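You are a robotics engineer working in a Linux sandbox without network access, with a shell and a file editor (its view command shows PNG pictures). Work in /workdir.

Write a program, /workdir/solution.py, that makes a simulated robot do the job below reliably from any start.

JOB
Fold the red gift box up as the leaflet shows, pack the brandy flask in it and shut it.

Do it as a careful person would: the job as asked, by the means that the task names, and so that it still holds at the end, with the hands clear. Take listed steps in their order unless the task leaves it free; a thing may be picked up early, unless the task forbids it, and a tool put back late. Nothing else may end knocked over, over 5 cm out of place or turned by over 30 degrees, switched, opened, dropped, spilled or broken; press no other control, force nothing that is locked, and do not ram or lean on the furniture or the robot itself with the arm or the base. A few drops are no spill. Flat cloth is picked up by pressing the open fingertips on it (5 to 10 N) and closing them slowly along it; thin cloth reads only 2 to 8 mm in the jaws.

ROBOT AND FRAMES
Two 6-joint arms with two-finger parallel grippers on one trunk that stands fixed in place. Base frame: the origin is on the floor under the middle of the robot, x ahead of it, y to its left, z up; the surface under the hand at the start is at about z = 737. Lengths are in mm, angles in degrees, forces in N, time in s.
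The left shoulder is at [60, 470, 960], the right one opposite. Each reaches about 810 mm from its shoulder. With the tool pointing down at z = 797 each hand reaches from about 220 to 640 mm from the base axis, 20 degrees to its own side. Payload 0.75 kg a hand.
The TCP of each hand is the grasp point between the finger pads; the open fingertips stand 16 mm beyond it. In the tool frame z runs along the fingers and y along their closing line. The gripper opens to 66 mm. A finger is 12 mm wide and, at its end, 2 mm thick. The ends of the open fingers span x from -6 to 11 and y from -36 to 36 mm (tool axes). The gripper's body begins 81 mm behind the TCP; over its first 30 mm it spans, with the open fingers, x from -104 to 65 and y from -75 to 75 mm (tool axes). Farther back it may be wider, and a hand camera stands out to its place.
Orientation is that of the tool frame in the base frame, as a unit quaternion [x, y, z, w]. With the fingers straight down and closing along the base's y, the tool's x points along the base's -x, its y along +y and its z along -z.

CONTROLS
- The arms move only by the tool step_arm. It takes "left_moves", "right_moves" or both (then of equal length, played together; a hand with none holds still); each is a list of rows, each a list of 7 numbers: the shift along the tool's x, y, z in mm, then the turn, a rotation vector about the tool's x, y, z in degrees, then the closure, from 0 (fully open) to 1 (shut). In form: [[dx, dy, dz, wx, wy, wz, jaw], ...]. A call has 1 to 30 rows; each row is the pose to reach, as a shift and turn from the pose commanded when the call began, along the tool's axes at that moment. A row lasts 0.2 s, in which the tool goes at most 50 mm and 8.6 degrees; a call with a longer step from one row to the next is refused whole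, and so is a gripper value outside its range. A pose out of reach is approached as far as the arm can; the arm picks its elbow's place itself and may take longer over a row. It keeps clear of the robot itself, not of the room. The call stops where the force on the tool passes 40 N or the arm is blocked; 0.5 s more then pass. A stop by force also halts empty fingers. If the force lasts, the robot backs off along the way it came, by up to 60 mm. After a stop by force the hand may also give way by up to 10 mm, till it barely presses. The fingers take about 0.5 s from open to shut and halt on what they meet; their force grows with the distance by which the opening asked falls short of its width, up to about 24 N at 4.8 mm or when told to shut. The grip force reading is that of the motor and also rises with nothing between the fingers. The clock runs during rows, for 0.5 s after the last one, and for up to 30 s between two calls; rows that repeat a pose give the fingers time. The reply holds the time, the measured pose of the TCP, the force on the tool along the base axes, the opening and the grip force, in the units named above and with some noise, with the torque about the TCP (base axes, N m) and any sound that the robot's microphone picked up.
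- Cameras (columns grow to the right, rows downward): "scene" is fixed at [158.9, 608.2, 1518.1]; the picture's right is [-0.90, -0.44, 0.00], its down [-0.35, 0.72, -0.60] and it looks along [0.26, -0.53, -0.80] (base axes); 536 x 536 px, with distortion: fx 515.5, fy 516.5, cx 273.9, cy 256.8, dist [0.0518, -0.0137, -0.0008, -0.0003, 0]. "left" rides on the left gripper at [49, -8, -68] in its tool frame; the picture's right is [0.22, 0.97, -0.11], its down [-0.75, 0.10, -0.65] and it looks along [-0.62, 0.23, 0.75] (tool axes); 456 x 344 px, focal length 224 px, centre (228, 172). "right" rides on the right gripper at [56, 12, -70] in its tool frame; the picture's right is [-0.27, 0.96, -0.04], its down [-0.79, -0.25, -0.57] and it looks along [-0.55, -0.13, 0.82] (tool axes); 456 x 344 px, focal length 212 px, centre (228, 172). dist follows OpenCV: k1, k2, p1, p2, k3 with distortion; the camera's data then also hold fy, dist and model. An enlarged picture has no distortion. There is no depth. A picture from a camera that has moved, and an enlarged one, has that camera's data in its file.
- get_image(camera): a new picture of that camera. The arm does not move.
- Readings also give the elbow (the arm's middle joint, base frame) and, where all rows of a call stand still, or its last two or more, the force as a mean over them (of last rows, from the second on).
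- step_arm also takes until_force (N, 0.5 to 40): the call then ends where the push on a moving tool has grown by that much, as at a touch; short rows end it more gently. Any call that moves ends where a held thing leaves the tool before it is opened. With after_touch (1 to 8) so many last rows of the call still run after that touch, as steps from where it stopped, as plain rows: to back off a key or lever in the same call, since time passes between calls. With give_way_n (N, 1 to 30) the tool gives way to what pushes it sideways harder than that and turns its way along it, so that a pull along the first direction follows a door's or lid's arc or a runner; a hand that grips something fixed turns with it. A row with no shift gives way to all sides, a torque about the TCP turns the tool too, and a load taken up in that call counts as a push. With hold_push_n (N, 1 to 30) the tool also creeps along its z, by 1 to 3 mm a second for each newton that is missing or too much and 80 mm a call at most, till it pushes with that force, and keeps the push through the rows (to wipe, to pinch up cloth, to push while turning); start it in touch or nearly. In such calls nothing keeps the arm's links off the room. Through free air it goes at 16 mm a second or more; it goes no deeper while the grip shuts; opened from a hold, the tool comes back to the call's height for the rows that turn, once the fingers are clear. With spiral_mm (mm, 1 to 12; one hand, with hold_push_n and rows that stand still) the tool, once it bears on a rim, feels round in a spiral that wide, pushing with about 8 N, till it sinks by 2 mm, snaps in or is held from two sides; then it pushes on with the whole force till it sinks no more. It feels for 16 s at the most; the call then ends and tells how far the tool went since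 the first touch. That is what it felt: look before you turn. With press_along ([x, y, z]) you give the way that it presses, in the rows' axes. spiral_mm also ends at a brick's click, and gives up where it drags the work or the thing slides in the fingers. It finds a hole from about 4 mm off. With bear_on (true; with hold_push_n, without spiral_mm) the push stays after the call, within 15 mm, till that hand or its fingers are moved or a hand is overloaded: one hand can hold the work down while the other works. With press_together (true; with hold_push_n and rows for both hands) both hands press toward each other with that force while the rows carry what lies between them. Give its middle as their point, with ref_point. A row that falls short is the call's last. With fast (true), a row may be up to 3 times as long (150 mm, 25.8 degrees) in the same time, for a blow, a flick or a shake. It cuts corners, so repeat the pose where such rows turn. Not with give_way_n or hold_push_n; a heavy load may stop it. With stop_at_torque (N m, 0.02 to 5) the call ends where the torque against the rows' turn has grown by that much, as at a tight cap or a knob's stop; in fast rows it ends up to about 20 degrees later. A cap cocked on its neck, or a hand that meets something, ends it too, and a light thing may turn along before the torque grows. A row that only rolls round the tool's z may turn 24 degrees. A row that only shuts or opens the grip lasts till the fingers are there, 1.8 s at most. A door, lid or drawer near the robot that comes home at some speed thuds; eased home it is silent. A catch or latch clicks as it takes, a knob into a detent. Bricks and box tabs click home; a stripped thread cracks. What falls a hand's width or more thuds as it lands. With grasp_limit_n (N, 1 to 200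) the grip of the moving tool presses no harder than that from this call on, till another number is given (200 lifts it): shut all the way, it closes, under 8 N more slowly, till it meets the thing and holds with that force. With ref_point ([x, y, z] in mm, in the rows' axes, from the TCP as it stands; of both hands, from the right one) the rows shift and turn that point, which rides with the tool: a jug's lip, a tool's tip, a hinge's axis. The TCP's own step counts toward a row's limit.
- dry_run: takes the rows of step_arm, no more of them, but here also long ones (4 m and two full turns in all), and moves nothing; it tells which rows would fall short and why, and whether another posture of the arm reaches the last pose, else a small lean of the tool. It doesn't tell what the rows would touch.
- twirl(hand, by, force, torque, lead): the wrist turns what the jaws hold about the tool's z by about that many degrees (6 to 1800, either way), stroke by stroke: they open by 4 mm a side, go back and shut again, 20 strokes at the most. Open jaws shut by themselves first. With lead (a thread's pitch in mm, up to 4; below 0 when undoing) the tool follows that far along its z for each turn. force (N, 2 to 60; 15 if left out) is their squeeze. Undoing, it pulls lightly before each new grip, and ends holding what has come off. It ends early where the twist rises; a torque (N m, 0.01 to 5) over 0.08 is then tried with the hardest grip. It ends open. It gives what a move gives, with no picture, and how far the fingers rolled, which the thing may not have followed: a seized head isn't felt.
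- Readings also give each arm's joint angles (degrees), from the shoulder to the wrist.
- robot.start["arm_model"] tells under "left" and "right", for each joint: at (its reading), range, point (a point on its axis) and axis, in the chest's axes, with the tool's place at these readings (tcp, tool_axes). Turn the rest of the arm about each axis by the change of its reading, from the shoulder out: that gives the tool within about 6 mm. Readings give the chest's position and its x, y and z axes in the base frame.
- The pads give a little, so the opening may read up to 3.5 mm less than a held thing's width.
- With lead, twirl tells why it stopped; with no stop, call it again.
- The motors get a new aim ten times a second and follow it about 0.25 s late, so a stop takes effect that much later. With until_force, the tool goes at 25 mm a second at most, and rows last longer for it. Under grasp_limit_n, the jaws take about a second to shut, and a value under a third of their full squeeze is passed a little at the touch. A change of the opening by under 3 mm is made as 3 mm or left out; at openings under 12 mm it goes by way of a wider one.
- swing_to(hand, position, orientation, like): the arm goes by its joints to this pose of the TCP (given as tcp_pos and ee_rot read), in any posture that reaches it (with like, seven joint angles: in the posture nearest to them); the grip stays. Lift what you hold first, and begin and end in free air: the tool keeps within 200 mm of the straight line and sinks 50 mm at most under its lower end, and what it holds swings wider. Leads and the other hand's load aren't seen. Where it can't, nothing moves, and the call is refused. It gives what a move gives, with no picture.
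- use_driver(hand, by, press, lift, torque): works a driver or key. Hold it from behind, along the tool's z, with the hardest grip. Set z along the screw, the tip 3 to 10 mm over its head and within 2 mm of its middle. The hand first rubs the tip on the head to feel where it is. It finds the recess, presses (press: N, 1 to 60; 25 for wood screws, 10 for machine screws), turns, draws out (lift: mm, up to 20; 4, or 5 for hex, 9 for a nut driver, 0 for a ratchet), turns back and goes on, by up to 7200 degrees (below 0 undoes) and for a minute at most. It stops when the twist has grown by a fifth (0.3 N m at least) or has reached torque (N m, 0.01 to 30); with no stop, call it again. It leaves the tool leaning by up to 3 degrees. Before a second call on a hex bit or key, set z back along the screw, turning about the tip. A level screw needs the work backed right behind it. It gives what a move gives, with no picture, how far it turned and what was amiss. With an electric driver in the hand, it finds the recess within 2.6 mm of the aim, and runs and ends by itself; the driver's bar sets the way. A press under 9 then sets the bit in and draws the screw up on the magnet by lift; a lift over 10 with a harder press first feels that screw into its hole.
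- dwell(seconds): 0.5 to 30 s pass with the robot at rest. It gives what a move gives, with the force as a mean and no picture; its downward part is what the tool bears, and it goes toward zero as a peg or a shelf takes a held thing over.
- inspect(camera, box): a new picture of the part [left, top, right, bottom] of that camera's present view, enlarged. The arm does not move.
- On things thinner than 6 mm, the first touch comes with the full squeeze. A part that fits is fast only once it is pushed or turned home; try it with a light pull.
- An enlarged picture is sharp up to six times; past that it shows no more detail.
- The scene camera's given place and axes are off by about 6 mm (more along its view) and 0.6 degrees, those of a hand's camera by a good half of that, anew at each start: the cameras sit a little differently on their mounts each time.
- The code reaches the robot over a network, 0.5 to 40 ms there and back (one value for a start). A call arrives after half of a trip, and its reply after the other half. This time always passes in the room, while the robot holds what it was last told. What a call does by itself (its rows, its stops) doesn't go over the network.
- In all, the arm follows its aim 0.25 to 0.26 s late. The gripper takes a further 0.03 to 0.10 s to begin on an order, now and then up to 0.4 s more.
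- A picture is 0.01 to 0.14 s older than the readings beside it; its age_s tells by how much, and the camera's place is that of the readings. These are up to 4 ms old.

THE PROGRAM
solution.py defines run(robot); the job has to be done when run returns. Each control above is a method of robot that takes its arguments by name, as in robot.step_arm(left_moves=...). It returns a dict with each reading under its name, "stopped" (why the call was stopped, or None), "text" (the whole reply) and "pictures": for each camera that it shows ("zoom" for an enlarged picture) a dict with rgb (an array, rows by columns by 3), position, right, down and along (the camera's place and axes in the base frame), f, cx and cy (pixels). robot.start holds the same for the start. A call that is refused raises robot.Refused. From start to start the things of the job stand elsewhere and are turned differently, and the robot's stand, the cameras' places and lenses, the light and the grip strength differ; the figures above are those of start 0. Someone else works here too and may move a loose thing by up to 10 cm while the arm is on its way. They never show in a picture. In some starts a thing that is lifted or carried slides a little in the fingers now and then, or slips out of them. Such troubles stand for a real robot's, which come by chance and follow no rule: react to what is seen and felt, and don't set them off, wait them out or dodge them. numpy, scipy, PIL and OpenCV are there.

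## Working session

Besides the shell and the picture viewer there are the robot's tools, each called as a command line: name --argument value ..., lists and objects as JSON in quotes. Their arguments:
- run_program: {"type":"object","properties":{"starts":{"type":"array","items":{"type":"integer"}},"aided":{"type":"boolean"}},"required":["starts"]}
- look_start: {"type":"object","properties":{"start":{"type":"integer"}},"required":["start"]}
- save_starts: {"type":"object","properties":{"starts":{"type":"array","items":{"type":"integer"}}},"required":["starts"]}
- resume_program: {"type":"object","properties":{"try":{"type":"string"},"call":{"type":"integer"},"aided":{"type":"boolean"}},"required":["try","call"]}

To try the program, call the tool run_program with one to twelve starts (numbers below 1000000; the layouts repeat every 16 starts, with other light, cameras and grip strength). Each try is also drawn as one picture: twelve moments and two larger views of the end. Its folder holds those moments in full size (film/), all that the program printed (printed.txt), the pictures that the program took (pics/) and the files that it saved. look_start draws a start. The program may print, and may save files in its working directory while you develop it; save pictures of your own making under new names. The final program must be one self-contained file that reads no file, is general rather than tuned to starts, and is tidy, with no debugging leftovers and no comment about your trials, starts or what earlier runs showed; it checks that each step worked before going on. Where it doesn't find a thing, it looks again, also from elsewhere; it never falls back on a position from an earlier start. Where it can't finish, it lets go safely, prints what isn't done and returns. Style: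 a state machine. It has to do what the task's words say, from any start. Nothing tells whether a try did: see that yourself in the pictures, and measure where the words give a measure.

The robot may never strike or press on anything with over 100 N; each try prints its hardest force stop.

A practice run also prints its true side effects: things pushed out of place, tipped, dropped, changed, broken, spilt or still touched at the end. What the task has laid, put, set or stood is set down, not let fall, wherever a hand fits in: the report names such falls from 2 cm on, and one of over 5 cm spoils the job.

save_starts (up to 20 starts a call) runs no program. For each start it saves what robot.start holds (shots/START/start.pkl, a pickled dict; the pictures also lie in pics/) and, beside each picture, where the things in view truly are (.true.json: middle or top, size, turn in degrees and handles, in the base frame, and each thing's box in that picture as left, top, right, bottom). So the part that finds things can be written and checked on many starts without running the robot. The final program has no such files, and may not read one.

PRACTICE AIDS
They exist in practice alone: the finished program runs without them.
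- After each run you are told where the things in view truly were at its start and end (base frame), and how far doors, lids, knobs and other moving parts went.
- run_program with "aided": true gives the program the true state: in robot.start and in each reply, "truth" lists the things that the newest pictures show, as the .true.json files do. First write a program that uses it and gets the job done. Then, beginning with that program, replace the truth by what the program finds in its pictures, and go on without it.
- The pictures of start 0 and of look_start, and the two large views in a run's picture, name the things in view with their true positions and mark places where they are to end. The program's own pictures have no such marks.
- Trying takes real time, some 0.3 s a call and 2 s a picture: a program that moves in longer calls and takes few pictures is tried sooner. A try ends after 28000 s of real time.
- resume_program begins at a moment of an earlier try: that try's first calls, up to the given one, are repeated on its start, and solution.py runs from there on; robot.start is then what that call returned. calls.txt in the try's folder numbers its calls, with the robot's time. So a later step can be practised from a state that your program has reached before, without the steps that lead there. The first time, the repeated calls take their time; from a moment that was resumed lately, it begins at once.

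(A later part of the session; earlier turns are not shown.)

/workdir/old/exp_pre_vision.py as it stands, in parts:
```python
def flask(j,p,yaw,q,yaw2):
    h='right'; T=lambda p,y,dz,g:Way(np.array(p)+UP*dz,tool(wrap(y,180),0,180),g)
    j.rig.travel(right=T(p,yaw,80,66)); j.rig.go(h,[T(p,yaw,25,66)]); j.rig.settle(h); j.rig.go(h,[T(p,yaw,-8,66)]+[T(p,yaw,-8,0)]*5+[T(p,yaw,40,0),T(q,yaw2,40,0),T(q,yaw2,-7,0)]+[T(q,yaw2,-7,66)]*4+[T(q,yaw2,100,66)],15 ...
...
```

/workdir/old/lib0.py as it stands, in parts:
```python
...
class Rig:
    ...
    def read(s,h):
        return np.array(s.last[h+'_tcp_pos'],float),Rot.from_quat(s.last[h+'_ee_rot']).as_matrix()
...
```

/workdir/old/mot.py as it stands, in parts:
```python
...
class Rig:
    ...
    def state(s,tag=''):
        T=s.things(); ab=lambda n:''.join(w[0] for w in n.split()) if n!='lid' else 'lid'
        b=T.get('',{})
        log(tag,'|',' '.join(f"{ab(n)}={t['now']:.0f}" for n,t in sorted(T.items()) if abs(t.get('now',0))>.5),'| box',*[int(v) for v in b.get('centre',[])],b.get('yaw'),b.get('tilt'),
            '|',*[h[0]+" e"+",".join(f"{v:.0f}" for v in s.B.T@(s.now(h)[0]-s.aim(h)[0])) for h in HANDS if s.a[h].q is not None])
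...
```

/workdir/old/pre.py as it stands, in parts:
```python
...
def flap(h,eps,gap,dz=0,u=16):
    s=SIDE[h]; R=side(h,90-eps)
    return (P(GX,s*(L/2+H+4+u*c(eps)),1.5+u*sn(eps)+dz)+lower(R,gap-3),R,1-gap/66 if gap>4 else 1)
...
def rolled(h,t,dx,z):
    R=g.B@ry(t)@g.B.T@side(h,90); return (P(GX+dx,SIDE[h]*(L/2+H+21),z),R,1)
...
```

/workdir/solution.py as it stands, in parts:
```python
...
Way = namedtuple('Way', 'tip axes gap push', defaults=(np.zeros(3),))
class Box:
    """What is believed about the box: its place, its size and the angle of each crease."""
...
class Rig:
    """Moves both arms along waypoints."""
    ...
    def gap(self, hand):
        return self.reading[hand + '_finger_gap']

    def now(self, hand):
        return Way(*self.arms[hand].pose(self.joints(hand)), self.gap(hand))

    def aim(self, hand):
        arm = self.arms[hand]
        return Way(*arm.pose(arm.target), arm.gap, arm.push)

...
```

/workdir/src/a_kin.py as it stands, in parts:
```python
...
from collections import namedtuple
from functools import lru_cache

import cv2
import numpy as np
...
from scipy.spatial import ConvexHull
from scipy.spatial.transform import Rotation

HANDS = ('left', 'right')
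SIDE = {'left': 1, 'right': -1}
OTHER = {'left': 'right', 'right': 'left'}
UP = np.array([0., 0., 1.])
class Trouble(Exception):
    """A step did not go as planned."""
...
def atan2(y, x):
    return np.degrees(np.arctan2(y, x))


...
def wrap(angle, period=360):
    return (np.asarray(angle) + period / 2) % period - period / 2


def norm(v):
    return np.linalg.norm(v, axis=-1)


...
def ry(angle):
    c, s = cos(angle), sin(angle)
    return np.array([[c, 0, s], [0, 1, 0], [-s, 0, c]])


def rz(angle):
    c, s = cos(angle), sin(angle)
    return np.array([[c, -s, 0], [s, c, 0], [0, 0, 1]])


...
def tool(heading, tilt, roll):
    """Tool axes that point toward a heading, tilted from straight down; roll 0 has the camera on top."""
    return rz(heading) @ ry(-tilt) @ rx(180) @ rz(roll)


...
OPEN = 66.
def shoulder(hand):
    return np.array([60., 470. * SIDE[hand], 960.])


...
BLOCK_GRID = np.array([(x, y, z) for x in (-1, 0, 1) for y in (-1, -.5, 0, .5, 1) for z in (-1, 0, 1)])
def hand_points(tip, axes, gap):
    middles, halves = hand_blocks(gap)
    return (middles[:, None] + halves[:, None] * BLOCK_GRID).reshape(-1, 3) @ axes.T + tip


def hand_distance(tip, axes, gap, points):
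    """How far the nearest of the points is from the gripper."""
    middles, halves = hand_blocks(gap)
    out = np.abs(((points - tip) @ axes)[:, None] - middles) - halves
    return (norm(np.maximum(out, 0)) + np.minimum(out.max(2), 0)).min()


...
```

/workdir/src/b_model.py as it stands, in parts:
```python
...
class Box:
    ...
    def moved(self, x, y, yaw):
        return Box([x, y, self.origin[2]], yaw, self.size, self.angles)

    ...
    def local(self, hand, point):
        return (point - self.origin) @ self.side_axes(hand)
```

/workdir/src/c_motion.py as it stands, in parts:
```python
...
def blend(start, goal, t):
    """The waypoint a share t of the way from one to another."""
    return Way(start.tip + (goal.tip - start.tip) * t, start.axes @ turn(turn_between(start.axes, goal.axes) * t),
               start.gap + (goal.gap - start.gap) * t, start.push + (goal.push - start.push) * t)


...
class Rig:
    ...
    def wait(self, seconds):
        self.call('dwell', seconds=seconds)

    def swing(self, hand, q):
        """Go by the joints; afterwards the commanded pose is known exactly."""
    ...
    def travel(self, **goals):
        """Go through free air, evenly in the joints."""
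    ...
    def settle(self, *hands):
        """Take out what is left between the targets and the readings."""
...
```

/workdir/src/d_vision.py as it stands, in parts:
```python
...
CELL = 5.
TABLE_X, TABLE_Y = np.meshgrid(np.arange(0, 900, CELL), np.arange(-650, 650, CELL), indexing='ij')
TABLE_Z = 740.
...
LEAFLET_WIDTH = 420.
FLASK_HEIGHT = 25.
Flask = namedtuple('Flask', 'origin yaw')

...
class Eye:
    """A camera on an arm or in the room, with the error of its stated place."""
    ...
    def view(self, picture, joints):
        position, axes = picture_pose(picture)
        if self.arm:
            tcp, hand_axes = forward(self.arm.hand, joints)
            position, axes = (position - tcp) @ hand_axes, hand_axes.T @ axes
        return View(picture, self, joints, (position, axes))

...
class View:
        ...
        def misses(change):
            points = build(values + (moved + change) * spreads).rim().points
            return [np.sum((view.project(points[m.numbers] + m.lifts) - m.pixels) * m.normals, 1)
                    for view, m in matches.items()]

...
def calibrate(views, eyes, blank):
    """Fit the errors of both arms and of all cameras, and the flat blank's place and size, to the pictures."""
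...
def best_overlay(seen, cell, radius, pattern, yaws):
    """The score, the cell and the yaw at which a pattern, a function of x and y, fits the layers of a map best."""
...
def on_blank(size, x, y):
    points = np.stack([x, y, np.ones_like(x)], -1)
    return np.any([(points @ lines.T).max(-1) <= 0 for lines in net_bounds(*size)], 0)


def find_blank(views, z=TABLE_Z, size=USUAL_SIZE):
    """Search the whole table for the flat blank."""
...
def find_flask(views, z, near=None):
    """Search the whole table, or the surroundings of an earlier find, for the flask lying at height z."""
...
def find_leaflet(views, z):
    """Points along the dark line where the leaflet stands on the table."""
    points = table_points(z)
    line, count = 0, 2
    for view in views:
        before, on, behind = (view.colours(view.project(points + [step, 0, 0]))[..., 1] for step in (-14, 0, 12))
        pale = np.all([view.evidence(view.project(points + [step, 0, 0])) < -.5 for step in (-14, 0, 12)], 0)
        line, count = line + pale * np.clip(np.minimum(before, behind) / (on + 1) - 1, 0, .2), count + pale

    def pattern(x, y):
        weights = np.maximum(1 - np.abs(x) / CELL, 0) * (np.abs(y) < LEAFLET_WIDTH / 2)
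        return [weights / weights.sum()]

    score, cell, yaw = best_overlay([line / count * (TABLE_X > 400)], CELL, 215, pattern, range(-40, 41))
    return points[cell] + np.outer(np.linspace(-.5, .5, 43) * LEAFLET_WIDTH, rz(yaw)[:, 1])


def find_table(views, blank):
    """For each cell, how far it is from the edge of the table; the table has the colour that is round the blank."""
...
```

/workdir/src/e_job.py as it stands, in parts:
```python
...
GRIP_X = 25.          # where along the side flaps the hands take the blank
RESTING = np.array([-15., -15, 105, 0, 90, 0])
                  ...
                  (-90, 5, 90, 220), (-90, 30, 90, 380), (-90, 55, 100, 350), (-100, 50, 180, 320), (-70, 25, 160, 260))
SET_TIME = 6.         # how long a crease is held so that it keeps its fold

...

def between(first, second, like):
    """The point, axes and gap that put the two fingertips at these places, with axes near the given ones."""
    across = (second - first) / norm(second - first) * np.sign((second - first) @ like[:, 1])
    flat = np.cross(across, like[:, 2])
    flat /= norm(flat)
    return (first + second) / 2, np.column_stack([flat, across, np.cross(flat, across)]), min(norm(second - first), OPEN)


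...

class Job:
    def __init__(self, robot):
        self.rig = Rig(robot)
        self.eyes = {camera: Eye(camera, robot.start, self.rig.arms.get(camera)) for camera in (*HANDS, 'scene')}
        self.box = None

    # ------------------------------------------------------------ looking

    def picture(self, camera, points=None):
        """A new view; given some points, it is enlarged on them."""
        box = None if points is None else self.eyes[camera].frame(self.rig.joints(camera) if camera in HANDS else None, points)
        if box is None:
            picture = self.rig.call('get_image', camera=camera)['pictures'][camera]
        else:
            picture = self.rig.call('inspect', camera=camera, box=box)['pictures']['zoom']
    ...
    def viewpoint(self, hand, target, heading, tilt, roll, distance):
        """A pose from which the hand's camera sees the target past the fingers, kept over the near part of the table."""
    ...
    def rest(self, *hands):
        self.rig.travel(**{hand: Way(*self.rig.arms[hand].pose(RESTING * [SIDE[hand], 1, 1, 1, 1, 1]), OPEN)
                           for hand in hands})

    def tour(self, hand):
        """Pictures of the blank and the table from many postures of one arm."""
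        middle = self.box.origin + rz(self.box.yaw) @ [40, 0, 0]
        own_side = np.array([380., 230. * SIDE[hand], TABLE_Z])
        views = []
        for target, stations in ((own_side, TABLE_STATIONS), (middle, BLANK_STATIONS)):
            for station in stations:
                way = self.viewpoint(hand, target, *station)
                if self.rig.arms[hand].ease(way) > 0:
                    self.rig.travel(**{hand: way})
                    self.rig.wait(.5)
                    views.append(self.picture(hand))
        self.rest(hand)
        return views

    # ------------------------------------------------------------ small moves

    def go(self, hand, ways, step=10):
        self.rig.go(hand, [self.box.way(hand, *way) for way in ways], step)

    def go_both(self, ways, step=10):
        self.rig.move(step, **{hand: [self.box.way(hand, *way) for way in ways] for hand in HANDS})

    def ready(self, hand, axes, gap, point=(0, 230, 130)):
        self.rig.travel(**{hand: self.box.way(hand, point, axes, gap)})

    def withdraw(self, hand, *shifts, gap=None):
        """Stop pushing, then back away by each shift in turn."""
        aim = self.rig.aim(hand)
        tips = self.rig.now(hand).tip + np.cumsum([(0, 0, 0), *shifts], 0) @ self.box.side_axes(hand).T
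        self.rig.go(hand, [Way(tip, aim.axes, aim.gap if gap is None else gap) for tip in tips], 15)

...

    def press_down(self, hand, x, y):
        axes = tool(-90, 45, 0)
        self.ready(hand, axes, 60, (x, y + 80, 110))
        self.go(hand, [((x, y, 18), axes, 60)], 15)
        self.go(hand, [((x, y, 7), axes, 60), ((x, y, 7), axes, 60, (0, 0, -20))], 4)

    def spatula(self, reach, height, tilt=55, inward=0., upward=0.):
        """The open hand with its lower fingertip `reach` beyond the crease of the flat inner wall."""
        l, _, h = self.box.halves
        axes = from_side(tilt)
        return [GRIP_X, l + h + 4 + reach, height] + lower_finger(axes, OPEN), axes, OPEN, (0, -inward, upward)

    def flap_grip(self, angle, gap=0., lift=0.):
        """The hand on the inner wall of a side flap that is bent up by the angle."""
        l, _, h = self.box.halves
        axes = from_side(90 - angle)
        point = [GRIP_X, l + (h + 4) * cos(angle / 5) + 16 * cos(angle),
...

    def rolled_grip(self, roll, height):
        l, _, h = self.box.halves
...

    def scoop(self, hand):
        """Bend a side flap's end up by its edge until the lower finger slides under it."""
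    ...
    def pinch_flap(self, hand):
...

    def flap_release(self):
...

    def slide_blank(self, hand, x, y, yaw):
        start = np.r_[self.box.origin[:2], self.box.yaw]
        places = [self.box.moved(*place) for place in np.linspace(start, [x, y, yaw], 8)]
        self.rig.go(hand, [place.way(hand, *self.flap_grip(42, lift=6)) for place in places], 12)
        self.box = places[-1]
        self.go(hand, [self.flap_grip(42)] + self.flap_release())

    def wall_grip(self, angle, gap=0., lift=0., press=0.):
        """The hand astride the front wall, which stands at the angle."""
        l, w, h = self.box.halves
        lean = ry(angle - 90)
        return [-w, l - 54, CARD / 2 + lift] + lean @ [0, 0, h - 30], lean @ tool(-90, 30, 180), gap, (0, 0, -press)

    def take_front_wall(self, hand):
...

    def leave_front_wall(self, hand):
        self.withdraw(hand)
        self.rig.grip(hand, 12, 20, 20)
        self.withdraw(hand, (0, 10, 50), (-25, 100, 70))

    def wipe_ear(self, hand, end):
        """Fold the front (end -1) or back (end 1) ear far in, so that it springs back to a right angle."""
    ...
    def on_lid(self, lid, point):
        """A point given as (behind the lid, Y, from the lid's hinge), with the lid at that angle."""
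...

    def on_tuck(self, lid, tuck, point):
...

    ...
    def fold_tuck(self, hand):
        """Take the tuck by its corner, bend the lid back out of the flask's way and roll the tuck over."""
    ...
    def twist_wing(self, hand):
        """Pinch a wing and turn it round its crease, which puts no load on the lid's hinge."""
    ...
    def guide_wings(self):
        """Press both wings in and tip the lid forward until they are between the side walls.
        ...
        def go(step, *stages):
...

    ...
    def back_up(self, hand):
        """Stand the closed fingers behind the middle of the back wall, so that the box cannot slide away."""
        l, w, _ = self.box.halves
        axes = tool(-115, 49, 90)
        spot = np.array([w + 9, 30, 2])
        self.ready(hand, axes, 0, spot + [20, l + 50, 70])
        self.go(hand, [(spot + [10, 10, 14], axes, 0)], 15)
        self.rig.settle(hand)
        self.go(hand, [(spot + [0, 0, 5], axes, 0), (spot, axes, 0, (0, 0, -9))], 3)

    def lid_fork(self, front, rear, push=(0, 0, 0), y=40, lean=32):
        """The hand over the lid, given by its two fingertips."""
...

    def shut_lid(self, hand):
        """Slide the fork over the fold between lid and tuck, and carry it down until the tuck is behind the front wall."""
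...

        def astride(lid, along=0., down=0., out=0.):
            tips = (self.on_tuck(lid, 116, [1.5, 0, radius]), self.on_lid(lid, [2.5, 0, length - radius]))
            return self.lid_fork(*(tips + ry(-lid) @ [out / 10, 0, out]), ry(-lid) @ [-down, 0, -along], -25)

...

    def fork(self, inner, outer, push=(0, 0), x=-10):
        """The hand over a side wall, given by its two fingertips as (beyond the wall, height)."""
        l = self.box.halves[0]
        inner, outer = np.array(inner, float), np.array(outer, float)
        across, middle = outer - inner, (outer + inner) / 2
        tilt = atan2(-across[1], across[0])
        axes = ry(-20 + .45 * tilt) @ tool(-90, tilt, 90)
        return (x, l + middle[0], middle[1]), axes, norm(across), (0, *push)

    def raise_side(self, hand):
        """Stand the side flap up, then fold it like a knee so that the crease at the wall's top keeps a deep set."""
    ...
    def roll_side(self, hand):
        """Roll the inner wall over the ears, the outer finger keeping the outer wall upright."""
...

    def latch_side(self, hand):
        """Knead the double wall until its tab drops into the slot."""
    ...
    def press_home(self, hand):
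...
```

```bash
cd /workdir && python - <<'E'
import re,os
s=open('src/e_job.py').read(); os.remove('src/e_job.py')
a=s.index('    # ------------------------------------------------------------ looking'); b=s.index('    # ------------------------------------------------------------ small moves')
head=s[:s.index('class Job')]; looking=s[a:b]; moves=s[b:]
moves=re.sub(r"\n +(if a == 28: )?self\.(note|snap)\(.*","",moves)
consts=head[head.index('RESTING'):head.index('SET_TIME')]; head=head.replace(consts,'')
open('src/e_look.py','w').write('''# ---------------------------------------------------------------- looking

'''+consts+'''

class Looker:
    """Keeps what is believed about the things on the table up to date."""

    def __init__(self, robot):
        self.rig = Rig(robot)
        self.eyes = {camera: Eye(camera, robot.start, self.rig.arms.get(camera)) for camera in (*HANDS, 'scene')}
        self.box = self.flask = self.leaflet = self.table = None

'''+looking.split('\n',2)[2].replace('self.rig.arms[hand].ease(way) > 0:\n                    self.rig.travel(**{hand: way})\n                    self.rig.wait(.5)','self.rig.arms[hand].ease(way) > 0:\n                    self.rig.travel(**{hand: way})\n                    self.rig.wait(.5)')+'''    def survey(self):
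        """Find everything on the table, and the robot's own errors with it."""
        for hand in HANDS:
            self.rig.swing(hand, RESTING * [SIDE[hand], 1, 1, 1, 1, 1])
        views = [self.picture('scene', np.array([425, 25, TABLE_Z]) + BLOCK_GRID * [275, 425, 0])]
        self.box = find_blank(views + [eye.first for eye in self.eyes.values()]) or find_blank(self.look_round())
        if self.box is None:
            raise Trouble('the flat box was not found')
        views += self.tour('left') + self.tour('right')
        self.box, misses = calibrate(views, self.eyes, self.box)
        for hand in HANDS:
            if sum(view.eye is self.eyes[hand] and np.sum(np.abs(miss) < 1) > 40 for view, miss in misses.items()) < 5:
                raise Trouble(f'the pictures of the {hand} hand do not agree')
        z = self.box.origin[2]
        self.flask, self.leaflet, self.table = find_flask(views, z), find_leaflet(views, z), find_table(views, self.box)

    def look_round(self):
        """Pictures of the whole table from both hands."""
        views = []
        for hand in HANDS:
            for x, y in ((300, 250), (550, 250), (550, 0), (300, 0)):
                self.face(hand, np.array([x, y * SIDE[hand], TABLE_Z]), (-60, 30, 0, 400), (-90, 30, 0, 400))
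                views.append(self.picture(hand))
            self.rest(hand)
        return views

    def face(self, hand, target, *stations):
        """Turn the hand's camera on the target from the first station that is within easy reach."""
        ways = [self.viewpoint(hand, target, *station) for station in stations]
        self.rig.travel(**{hand: max(ways, key=lambda way: min(self.rig.arms[hand].ease(way), 5))})
        self.rig.wait(.5)

    def look(self, hand, **expected):
        """Measure the box's place and creases anew; those named were just folded to about that angle."""
        self.box.angles.update({name.replace('_', ' '): angle for name, angle in expected.items()})
        self.face(hand, self.box.origin + rz(self.box.yaw) @ [20, 20 * SIDE[hand], 20],
                  (-78, 42, 0, 380), (-60, 42, 0, 400), (-60, 55, 30, 480), (-78, 25, 0, 400))
        points = self.box.rim().points
        views = [self.picture(camera, points) for camera in (hand, 'scene', OTHER[hand])]
        self.box = self.measure(views, expected)

    def look_at_flask(self, hand):
        """Find the flask again from where the hand is, or else from all round."""
        z = self.box.origin[2]
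        self.rig.wait(.5)
        views = [self.picture(hand)]
        self.flask = find_flask(views, z)
        if self.flask is not None:
            self.flask = find_flask(views, z, self.flask)


''')
a=moves.index('    def press_down'); b=moves.index('    def spatula')
moves=moves[:a]+'''    def press_down(self, hand, spot):
        """Pin the flat blank with both fingertips."""
        self.rig.travel(**{hand: backed(raised(spot, 50), 70)})
        self.rig.go(hand, [raised(spot, 11)], 15)
        self.rig.go(hand, [spot, spot._replace(push=-20 * UP)], 4)

'''+moves[b:]
a=moves.index('    def slide_blank'); b=moves.index('    def wall_grip')
moves=moves[:a]+'''    def slide_blank(self, hand, places):
        self.rig.go(hand, [place.way(hand, *self.flap_grip(42, lift=6)) for place in places], 12)
        self.box = places[-1]
        self.go(hand, [self.flap_grip(42)] + self.flap_release())

    def roll_blank(self, place):
        """With a side flap in each hand, roll the blank so that the table folds its walls; then lay it at the place."""
        def roll(*stages):
            self.go_both([self.rolled_grip(*stage) for stage in stages], 12)

        self.go_both([self.flap_grip(42 * (1 - t), lift=100 * t) for t in np.linspace(.1, 1, 10)], 12)
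        roll((0, 100), (-20, 100), (-45, 100), (-60, 88), (-70, 82), (-80, 76))
        self.rig.wait(SET_TIME)
        roll((-75, 110), (-45, 110), (0, 100), (30, 118), (60, 118), (90, 118), (120, 118), (150, 100), (180, 92))
        self.rig.wait(SET_TIME + 2)
        roll((150, 100), (120, 118), (60, 118), (0, 100))
        self.box = place
        self.go_both([self.flap_grip(42 * (1 - t), lift=100 * t) for t in np.linspace(1, 0, 11)], 12)
        self.go_both(self.flap_release())

'''+moves[b:]
moves=moves.replace('''        spot = np.array([w + 9, 30, 2])
        self.ready(hand, axes, 0, spot + [20, l + 50, 70])
        self.go(hand, [(spot + [10, 10, 14], axes, 0)], 15)
        self.rig.settle(hand)
        self.go(hand, [(spot + [0, 0, 5], axes, 0), (spot, axes, 0, (0, 0, -9))], 3)''','''        spot = np.array([w + 1, 30, 2])
        self.ready(hand, axes, 0, spot + [28, l + 50, 70])
        self.go(hand, [(spot + [18, 10, 14], axes, 0)], 15)
        self.rig.settle(hand)
        self.go(hand, [(spot + [8, 0, 5], axes, 0), (spot + [0, 0, 3], axes, 0), (spot, axes, 0, (0, 0, -9))], 3)''')
a=moves.index('        def astride'); b=moves.index('    def fork(')
moves=moves[:a]+'''        def astride(lid, along=0., down=0., out=0., depth=radius):
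            tips = (self.on_tuck(lid, 116, [1.5, 0, depth]), self.on_lid(lid, [2.5, 0, length - radius]))
            return self.lid_fork(*(tips + ry(-lid) @ [out / 10, 0, out]), ry(-lid) @ [-down, 0, -along], -25)

        def pressing(lid, push):
            rear = self.on_lid(lid, [2.5, 0, length - radius])
            return self.lid_fork(rear + [-50, 0, 4], rear, (0, 0, -push), -25)

        start = self.box.angles['lid']
        self.ready(hand, tool(-90, 22, 180), 30, (-40, 120, 170))
        self.go(hand, [astride(start, out=60)], 15)
        self.rig.settle(hand)
        self.go(hand, [astride(start, out=24), astride(start, 3, out=16), astride(start, 4.5)], 3)
        for lid in (58, 64, 70, 76):
            self.rig.settle(hand)
            self.go(hand, [astride(lid - 5, 4, 2.2), astride(lid, 4, 2.2)], 5)
        self.go(hand, [astride(76, 0, 2.2), astride(78, 0, 2.2, depth=6)], 2)
        self.go(hand, [pressing(80, 3)], 3)
        self.go(hand, [pressing(90, 5), pressing(90, 9)], 3)
        self.rig.wait(SET_TIME)
        self.withdraw(hand, (-5, 10, 40), (0, 120, 60))

'''+moves[b:]
moves=moves.replace('''    def fork(self''','''    def fork(self''').replace("self.rig.grip(hand, 12, 20, 20)\n        self.withdraw(hand, (0, 10, 50)","self.rig.grip(hand, 12, 20, gap, gap)\n        self.withdraw(hand, (0, gap / 2, 50)").replace("def leave_front_wall(self, hand):","def leave_front_wall(self, hand, gap):")
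head=head.replace('the job','folding').replace('def between','''def raised(way, height):
    return way._replace(tip=way.tip + UP * height)


def backed(way, distance):
    return way._replace(tip=way.tip - way.axes[:, 2] * distance)


def between''')
open('src/f_fold.py','w').write(head+'''class Folder(Looker):
    """The hands' work on the card, told for the left hand and mirrored for the right one."""

'''+moves.split('\n',2)[2].rstrip()+'\n\n\n')
E
cat > src/g_plan.py <<'E'
# ---------------------------------------------------------------- planning

GYRATION = 115.       # the lever with which the table's friction resists a turn of the flat blank
Grip = namedtuple('Grip', 'hand flip tilt along')


def flask_way(flask, grip, gap):
    return Way(flask.origin + rz(flask.yaw) @ [grip.along, 0, 11], tool(flask.yaw + grip.flip, grip.tilt, 180), gap)


def flask_points(flask):
    return flask.origin + (BLOCK_GRID[1::3, [1, 0, 2]] * [63, 27, 0]) @ rz(flask.yaw).T


def gap_between(points, others):
    return cdist(points[:, :2], others[:, :2]).min()


def bearing(hand, point):
    return atan2(*(point - shoulder(hand))[1::-1])


class Planner(Folder):
    """Chooses places and grips that are within reach and clear of everything."""

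    def ease(self, hand, *ways):
        return self.rig.arms[hand].ease(*ways)

    def on_table(self, points):
        """How far the outermost of the points is inside the table's edge."""
        cells = np.int32(np.round((points[:, :2] - [TABLE_X[0, 0], TABLE_Y[0, 0]]) / CELL))
        return self.table[tuple(np.clip(cells, 0, np.array(self.table.shape) - 1).T)].min()

    def off_leaflet(self, points):
        """How far the nearest of the points is from the leaflet's foot and all that is behind it."""
        x, y, _ = ((points - self.leaflet.origin) @ rz(self.leaflet.yaw)).T
        return np.maximum(-x - 8, np.abs(y) - LEAFLET_WIDTH / 2).min()

    def work_place(self, flat):
        """Where the blank is best rolled, or the box best worked on: midway between the arms, as far as there is room."""
        l, w, h = self.box.halves
        front = np.array([[-h - 20, 60, 0], [-h - 20, -60, 0]] if flat else [[-w, l, 0], [-w, -l, 0]])

        def cost(place):
            rear = Box(place.origin, 0, place.size).rim().points if flat else place.origin + [[w + 110, l + 40, 0]]
            return (norm(place.origin[:2] - [335 if flat else 345, 0]) + 3 * max(0, 10 - self.on_table(place.origin + front))
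                    + 5 * max(0, 22 - self.off_leaflet(rear)))

        return min((self.box.moved(x, y, 0) for x in range(285, 385, 5) for y in range(-30, 31, 15)), key=cost)

    def pin_spot(self, blank, hand):
        """Where the hand can best pin the blank, and how easy that is."""
        spots = [blank.way(hand, (GRIP_X, y, 7), tool(heading, 45, 0), 60 - y / 5)
                 for y in (0, 70, 130) for heading in (-90, -60, -120, -150)]
        eases = [min(self.ease(hand, spot, backed(raised(spot, 50), 70)), 18) for spot in spots]
        return spots[np.argmax(eases)], max(eases)

    def scoop_ease(self, blank, hand):
        edge = blank.size[2]
        ways = (self.spatula(edge + 10, 100), self.spatula(edge + 8, 1), self.flap_grip(42))
        ease = min(self.ease(hand, *(blank.way(hand, *way) for way in ways)),
                   self.on_table(blank.way(hand, *ways[1]).tip[None]))
        return min(ease, self.pin_spot(blank, OTHER[hand])[1]) if ease > 0 else ease

    def slide_route(self, hand):
        """The places through which the hand can best slide the blank to where it is rolled."""
        start, goal = (np.r_[place.origin[:2], place.yaw] for place in (self.box, self.work_place(True)))
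        routes = []
        for detour in product((0, -25, -50), (0, -40, 40), (0, -12, 12)):
            middle = (start + goal) / 2 + detour
            places = [self.box.moved(*place) for place in (*np.linspace(start, middle, 5)[1:], *np.linspace(middle, goal, 5)[1:])]
            ease = self.ease(hand, *(place.way(hand, *self.flap_grip(42, lift=6)) for place in places))
            crowding = sum(max(0, 20 - self.off_leaflet(place.rim().points)) for place in places)
            routes.append((min(ease, 12) - crowding / 3 - norm(detour) / 100, places))
        return max(routes, key=lambda route: route[0])[1]

    def nudge_route(self):
        """A hand and the way on which it pushes the blank's edge, so that a side flap comes within easy reach."""
        rim, routes = self.box.rim(), []
        middle = rim.points.mean(0)
        for point, outward in zip(rim.points[::5], rim.outward[::5]):
            if gap_between((point + 30 * outward)[None], rim.points) < 27 or on_blank(
                    self.box.size, *self.box.local('left', point + 30 * outward)[:2]):
                continue
            hand = min(HANDS, key=lambda hand: norm(point - shoulder(hand)))
            axes = tool(bearing(hand, point), np.clip((norm(point - shoulder(hand)) - 480) / 3, 0, 45), 180)
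            lever = point - middle
            spin = np.degrees(np.cross(outward, lever)[2] / (GYRATION ** 2 + lever @ lever))
            place, tip = self.box, point - UP
            ways, room = [Way(tip + 16 * outward, axes, 0), Way(tip + 4 * outward, axes, 0, -2 * UP)], 20
            for distance in range(25, 151, 25):
                tip = tip - 25 * rz(spin * distance) @ outward
                turned = rz(spin * distance)
                place = place.moved(*(tip + turned @ (self.box.origin - point))[:2], self.box.yaw + spin * distance)
                ways.append(Way(tip + turned @ outward * 4, axes, 0, -2 * UP))
                room = min(room, self.off_leaflet(place.rim().points) + 5, self.on_table(place.origin[None]) - 50,
                           self.on_table(np.array([ways[0].tip, tip])), self.ease(hand, ways[0], ways[-1]) + 5)
                if room < 10:
                    break
                gain = min(room, max(self.scoop_ease(place, scooper) for scooper in HANDS))
                routes.append((gain - norm([*(place.origin[:2] - [340, 0]), 4 * place.yaw]) / 30, hand, list(ways)))
        if not routes:
            raise Trouble('the flat box lies out of reach')
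        return max(routes, key=lambda route: route[0])[1:]

    def grip_ease(self, flask, grip):
        way = flask_way(flask, grip, OPEN)
        return min(self.ease(grip.hand, backed(way, 90), way), self.off_leaflet(hand_points(*way[:3])),
                   hand_distance(*way[:3], self.box.rim().points) + 10)

    def packing_grip(self, flask):
        return max((Grip('right', flip, 20, -15) for flip in (0, 180)), key=lambda grip: self.grip_ease(flask, grip))

    def flask_room(self, flask):
        """How far the flask lies from where the hands and the blank go."""
        x, y, _ = (flask_points(flask) - self.rolling.origin).T
        room = np.minimum(np.maximum(x - 125, np.abs(y) - 345), np.maximum(x - 290, np.abs(y) - 180)).min()
        return min(room, gap_between(flask_points(flask), self.box.rim().points) - 40)

    def parking_move(self):
        """A grip and a place that bring the flask out of the way, or at least toward the right hand."""
        z, rim = self.box.origin[2], self.box.rim().points
        spots = [np.array([x, y, z]) for x in range(300, 600, 20) for y in range(-460, 0, 30)]
        places = [Flask(spot, bearing('right', spot) + yaw) for spot in spots for yaw in range(-90, 90, 30)]
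        merits = []
        for place in places:
            points = flask_points(place)
            if min(self.on_table(points), self.off_leaflet(points), gap_between(points, rim)) > 25:
                ease = self.grip_ease(place, self.packing_grip(place))
                merits.append((min(ease, 15) + min(self.flask_room(place), 20) / 2, place))
        grips = [Grip(*grip) for grip in product(HANDS, (0, 180), (0, 20, 40, 54), (-15, -40))]
        grip = max(grips, key=lambda grip: min(self.grip_ease(self.flask, grip), 12) + 10 * (grip.hand == 'right')
                   - grip.tilt / 20 + grip.along / 8)
        start = flask_way(self.flask, grip, 54)
        for _, place in sorted(merits, key=lambda merit: -merit[0]):
            for goal in (place, Flask(place.origin, place.yaw + 180)):
                ways = [blend(start, flask_way(goal, grip, 54), t) for t in np.linspace(0, 1, 7)]
                if self.ease(grip.hand, *ways, backed(ways[-1], 90)) >= min(self.ease(grip.hand, start) - 2, 5):
                    return grip, goal
        raise Trouble('there is no place to put the flask aside')


E
cat > src/h_job.py <<'E'
# ---------------------------------------------------------------- the job

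class Job(Planner):
    """The states of the job.  Each does its step, checks it and returns the name of the next state."""

    def __init__(self, robot):
        super().__init__(robot)
        self.holder = self.rolling = None

    def require(self, crease, low, high):
        if not low <= self.box.angles[crease] <= high:
            raise Trouble(f'the {crease} crease stands at {self.box.angles[crease]:.0f} degrees')

    def hold(self, hand, press=10):
        """Have this hand, or none, hold the box down by its front wall."""
        if self.holder not in (hand, None):
            self.leave_front_wall(self.holder, 20 if self.box.angles.get('right inner', 0) > 60 else 40)
            self.rest(self.holder)
            self.holder = None
        if hand is None:
            return
        if self.holder is None:
            self.look(hand)
            self.take_front_wall(hand)
            if self.rig.gap(hand) > 9:
                raise Trouble('the front wall is not flat between the fingers')
            self.holder = hand
        self.go(hand, [self.wall_grip(91, press=3), self.wall_grip(91, press=press)])
        self.box.angles['front'] = 90

    def pick_flask(self, grip):
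        """Come down on the flask, following it should it have been moved; tell whether it is in the hand."""
        hand = grip.hand
        self.rig.travel(**{hand: raised(backed(flask_way(self.flask, grip, OPEN), 60), 70)})
        for _ in range(3):
            aimed = self.flask
            self.rig.go(hand, [raised(backed(flask_way(aimed, grip, OPEN), 12), 20)], 15)
            self.rig.settle(hand)
            self.look_at_flask(hand)
            if self.flask is None or self.grip_ease(self.flask, grip) < min(self.grip_ease(aimed, grip) - 4, 0):
                break
            if norm(self.flask.origin - aimed.origin) < 8 and abs(wrap(self.flask.yaw - aimed.yaw)) < 8:
                way = flask_way(self.flask, grip, OPEN)
                self.rig.go(hand, [raised(way, 20), way], 6)
                self.rig.grip(hand, 50, 40, 0, 0)
                if 47 < self.rig.gap(hand) < 58 and self.rig.now(hand).tip[2] < way.tip[2] + 6:
                    self.rig.arms[hand].loaded = True
                    return True
                self.rig.grip(hand, OPEN, OPEN, OPEN)
        self.rig.go(hand, [raised(backed(self.rig.aim(hand), 50), 60)], 15)
        self.rest(hand)
        return False

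    def carry_flask(self, hand, ways):
        self.rig.go(hand, [way._replace(push=2 * UP) for way in ways], 12)
        if self.rig.gap(hand) < 40:
            raise Trouble('the flask slipped out of the fingers')

    def set_flask_down(self, hand, way, gap):
        self.rig.go(hand, [raised(way, 6)._replace(push=2 * UP), way._replace(push=-UP)], 6)
        self.rig.arms[hand].loaded = False
        self.rig.grip(hand, gap, gap, gap)

    def seek_flask(self):
        self.flask = self.flask or find_flask(self.look_round(), self.box.origin[2])
        if self.flask is None:
            raise Trouble('the flask was not found')

    def move_flask_aside(self):
        grip, place = self.parking_move()
        if self.pick_flask(grip):
            goal = flask_way(place, grip, 0)
            self.flask = None
            self.carry_flask(grip.hand, [raised(self.rig.aim(grip.hand), 18), raised(goal, 18)])
            self.set_flask_down(grip.hand, goal, OPEN)
            self.flask = place
            self.rig.go(grip.hand, [raised(backed(flask_way(place, grip, OPEN), 40), 80)], 15)
            self.rest(grip.hand)

    def take_flap(self, hand):
        """Pin the blank with the other hand, see that it has stayed, and pinch its side flap."""
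        other, before = OTHER[hand], self.box
        self.press_down(other, self.pin_spot(self.box, other)[0])
        self.look(hand)
        if norm(self.box.origin - before.origin) > 15 or abs(self.box.yaw - before.yaw) > 8:
            raise Trouble('the flat box has been moved')
        self.scoop(hand)
        self.pinch_flap(hand)
        self.withdraw(other)
        self.rig.go(other, [backed(raised(self.rig.aim(other), 50), 70)], 15)

    # ------------------------------------------------------------ states

    def find_things(self):
        self.survey()
        self.rolling = self.work_place(True)
        return 'clear the table'

    def clear_table(self):
        self.seek_flask()
        if self.flask_room(self.flask) > 0 and self.grip_ease(self.flask, self.packing_grip(self.flask)) > 5:
            return 'fetch the blank'
        self.move_flask_aside()
        return 'clear the table'

    def fetch_blank(self):
        hand = max(HANDS, key=lambda hand: self.scoop_ease(self.box, hand))
        if self.scoop_ease(self.box, hand) < 12:
            hand, ways = self.nudge_route()
            self.rig.travel(**{hand: raised(ways[0], 90)})
            self.rig.go(hand, [raised(ways[0], 12)], 15)
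            self.rig.go(hand, ways, 6)
            self.rig.go(hand, [raised(blend(ways[-1], ways[-2], .4), 4), raised(ways[-2], 90)._replace(push=0 * UP)])
            self.look(hand)
            self.rest(hand)
            return 'fetch the blank'
        self.take_flap(hand)
        self.rest(OTHER[hand])
        self.slide_blank(hand, self.slide_route(hand))
        self.look(hand, **{hand + '_inner': 10, hand + '_outer': 5})
        return 'raise the long walls'

    def raise_long_walls(self):
        if norm(self.box.origin - self.rolling.origin) > 25 or abs(self.box.yaw) > 7:
            return 'fetch the blank'
        first = min(HANDS, key=lambda hand: self.box.angles.get(hand + ' inner', 0))
        self.take_flap(first)
        self.scoop(OTHER[first])
        self.pinch_flap(OTHER[first])
        self.box = self.box.moved(*self.rolling.origin[:2], 0)
        self.roll_blank(self.work_place(False))
        self.rest('left')
        self.look('right', front=48, back=75, lid=5, left_inner=10, right_inner=10)
        self.require('front', 30, 100)
        self.require('back', 60, 100)
        return 'fold the left ears'

    def fold_ears(self, hand):
        self.hold(OTHER[hand])
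        self.look(hand)
        for end, ear in ((-1, hand + ' front ear'), (1, hand + ' back ear')):
            if self.box.angles.get(ear, 0) < 70:
                self.wipe_ear(hand, end)
                self.look(hand, **{ear: 88})
                self.require(ear, 70, 115)
        return 'fold the right ears' if hand == 'left' else 'fold the right side'

    def fold_side(self, hand):
        self.hold(OTHER[hand])
        self.look(hand)
        self.rig.heard = ''
        self.raise_side(hand)
        self.roll_side(hand)
        self.latch_side(hand)
        self.look(hand, **{f'{hand} {crease}': 90 for crease in ('outer', 'top', 'inner', 'front ear', 'back ear')}, back=88)
        self.press_home(hand)
        if 'click' not in self.rig.heard:
            raise Trouble(f'the {hand} side wall did not click home')
        return 'fold the left side' if hand == 'right' else 'fold the tuck'

    def crease_tuck(self):
        self.hold('right', 15)
        self.look('left')
        self.fold_tuck('left')
        self.look('left', lid=-33, tuck=72)
        self.require('tuck', 55, 100)
        return 'fold the left wing'

    def crease_wing(self, hand):
        self.hold(OTHER[hand], 15)
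        self.look(hand)
        self.twist_wing(hand)
        self.look(hand, **{hand + ' wing': 58})
        self.require(hand + ' wing', 40, 90)
        return 'fold the right wing' if hand == 'left' else 'pack the flask'

    def pack_flask(self):
        self.hold(None)
        self.seek_flask()
        self.rest('right')
        self.look('left')
        self.rest('left')
        grip = self.packing_grip(self.flask)
        if not self.pick_flask(grip):
            return 'pack the flask'
        h = self.box.size[2]

        def over(x, y, z, gap=0):
            return self.box.way('right', (x, y, 14 + z), tool(-90, 20, 180), gap)

        self.flask = None
        self.carry_flask('right', [raised(self.rig.aim('right'), 18), over(-25, 240, 18), over(-25, 200, h + 20),
                                   over(-25, 0, h + 20), over(-8, 0, h + 5)])
        self.rig.settle('right')
        self.set_flask_down('right', over(1, 0, 0), 58)
        self.rig.go('right', [over(-8, 0, h + 10, 58), over(-40, 30, 100, 58), over(-40, 200, 130, 58)])
        return 'guide the wings in'

    def tuck_wings(self):
        self.look('right')
        self.guide_wings()
        self.look('right', lid=48, left_wing=86, right_wing=86)
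        self.require('lid', 36, 95)
        return 'shut the lid'

    def shut_box(self):
        self.back_up('right')
        self.look('left')
        self.shut_lid('left')
        self.withdraw('right', (15, 15, 20), (10, 150, 80))
        self.rest('right')
        self.look('left', lid=90, tuck=88)
        self.require('lid', 84, 96)
        self.rest('left')
        return None


STATES = {'find the things': Job.find_things,
          'clear the table': Job.clear_table,
          'fetch the blank': Job.fetch_blank,
          'raise the long walls': Job.raise_long_walls,
          'fold the left ears': lambda job: job.fold_ears('left'),
          'fold the right ears': lambda job: job.fold_ears('right'),
          'fold the right side': lambda job: job.fold_side('right'),
          'fold the left side': lambda job: job.fold_side('left'),
          'fold the tuck': Job.crease_tuck,
          'fold the left wing': lambda job: job.crease_wing('left'),
          'fold the right wing': lambda job: job.crease_wing('right'),
          'pack the flask': Job.pack_flask,
          'guide the wings in': Job.tuck_wings,
          'shut the lid': Job.shut_box}
E
python - <<'E'
s=open('/workdir/src/d_vision.py').read()
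s=s.replace("    return points[cell] + np.outer(np.linspace(-.5, .5, 43) * LEAFLET_WIDTH, rz(yaw)[:, 1])","    return Place(points[cell], yaw)").replace('Points along the dark line','The middle and the yaw of the dark line').replace("score, cell, yaw = best_overlay([line","_, cell, yaw = best_overlay([line")
s=s.replace("Flask = namedtuple('Flask'","Place = namedtuple('Place'").replace("Flask(","Place(")
open('/workdir/src/d_vision.py','w').write(s)
s=open('/workdir/src/a_kin.py').read().replace("from functools import lru_cache\n","from functools import lru_cache\nfrom itertools import product\n").replace("from scipy.spatial.transform","from scipy.spatial.distance import cdist\nfrom scipy.spatial.transform")
open('/workdir/src/a_kin.py','w').write(s)
E
sed -i 's/Flask(/Place(/g' src/g_plan.py
```

```text
(no output)
```

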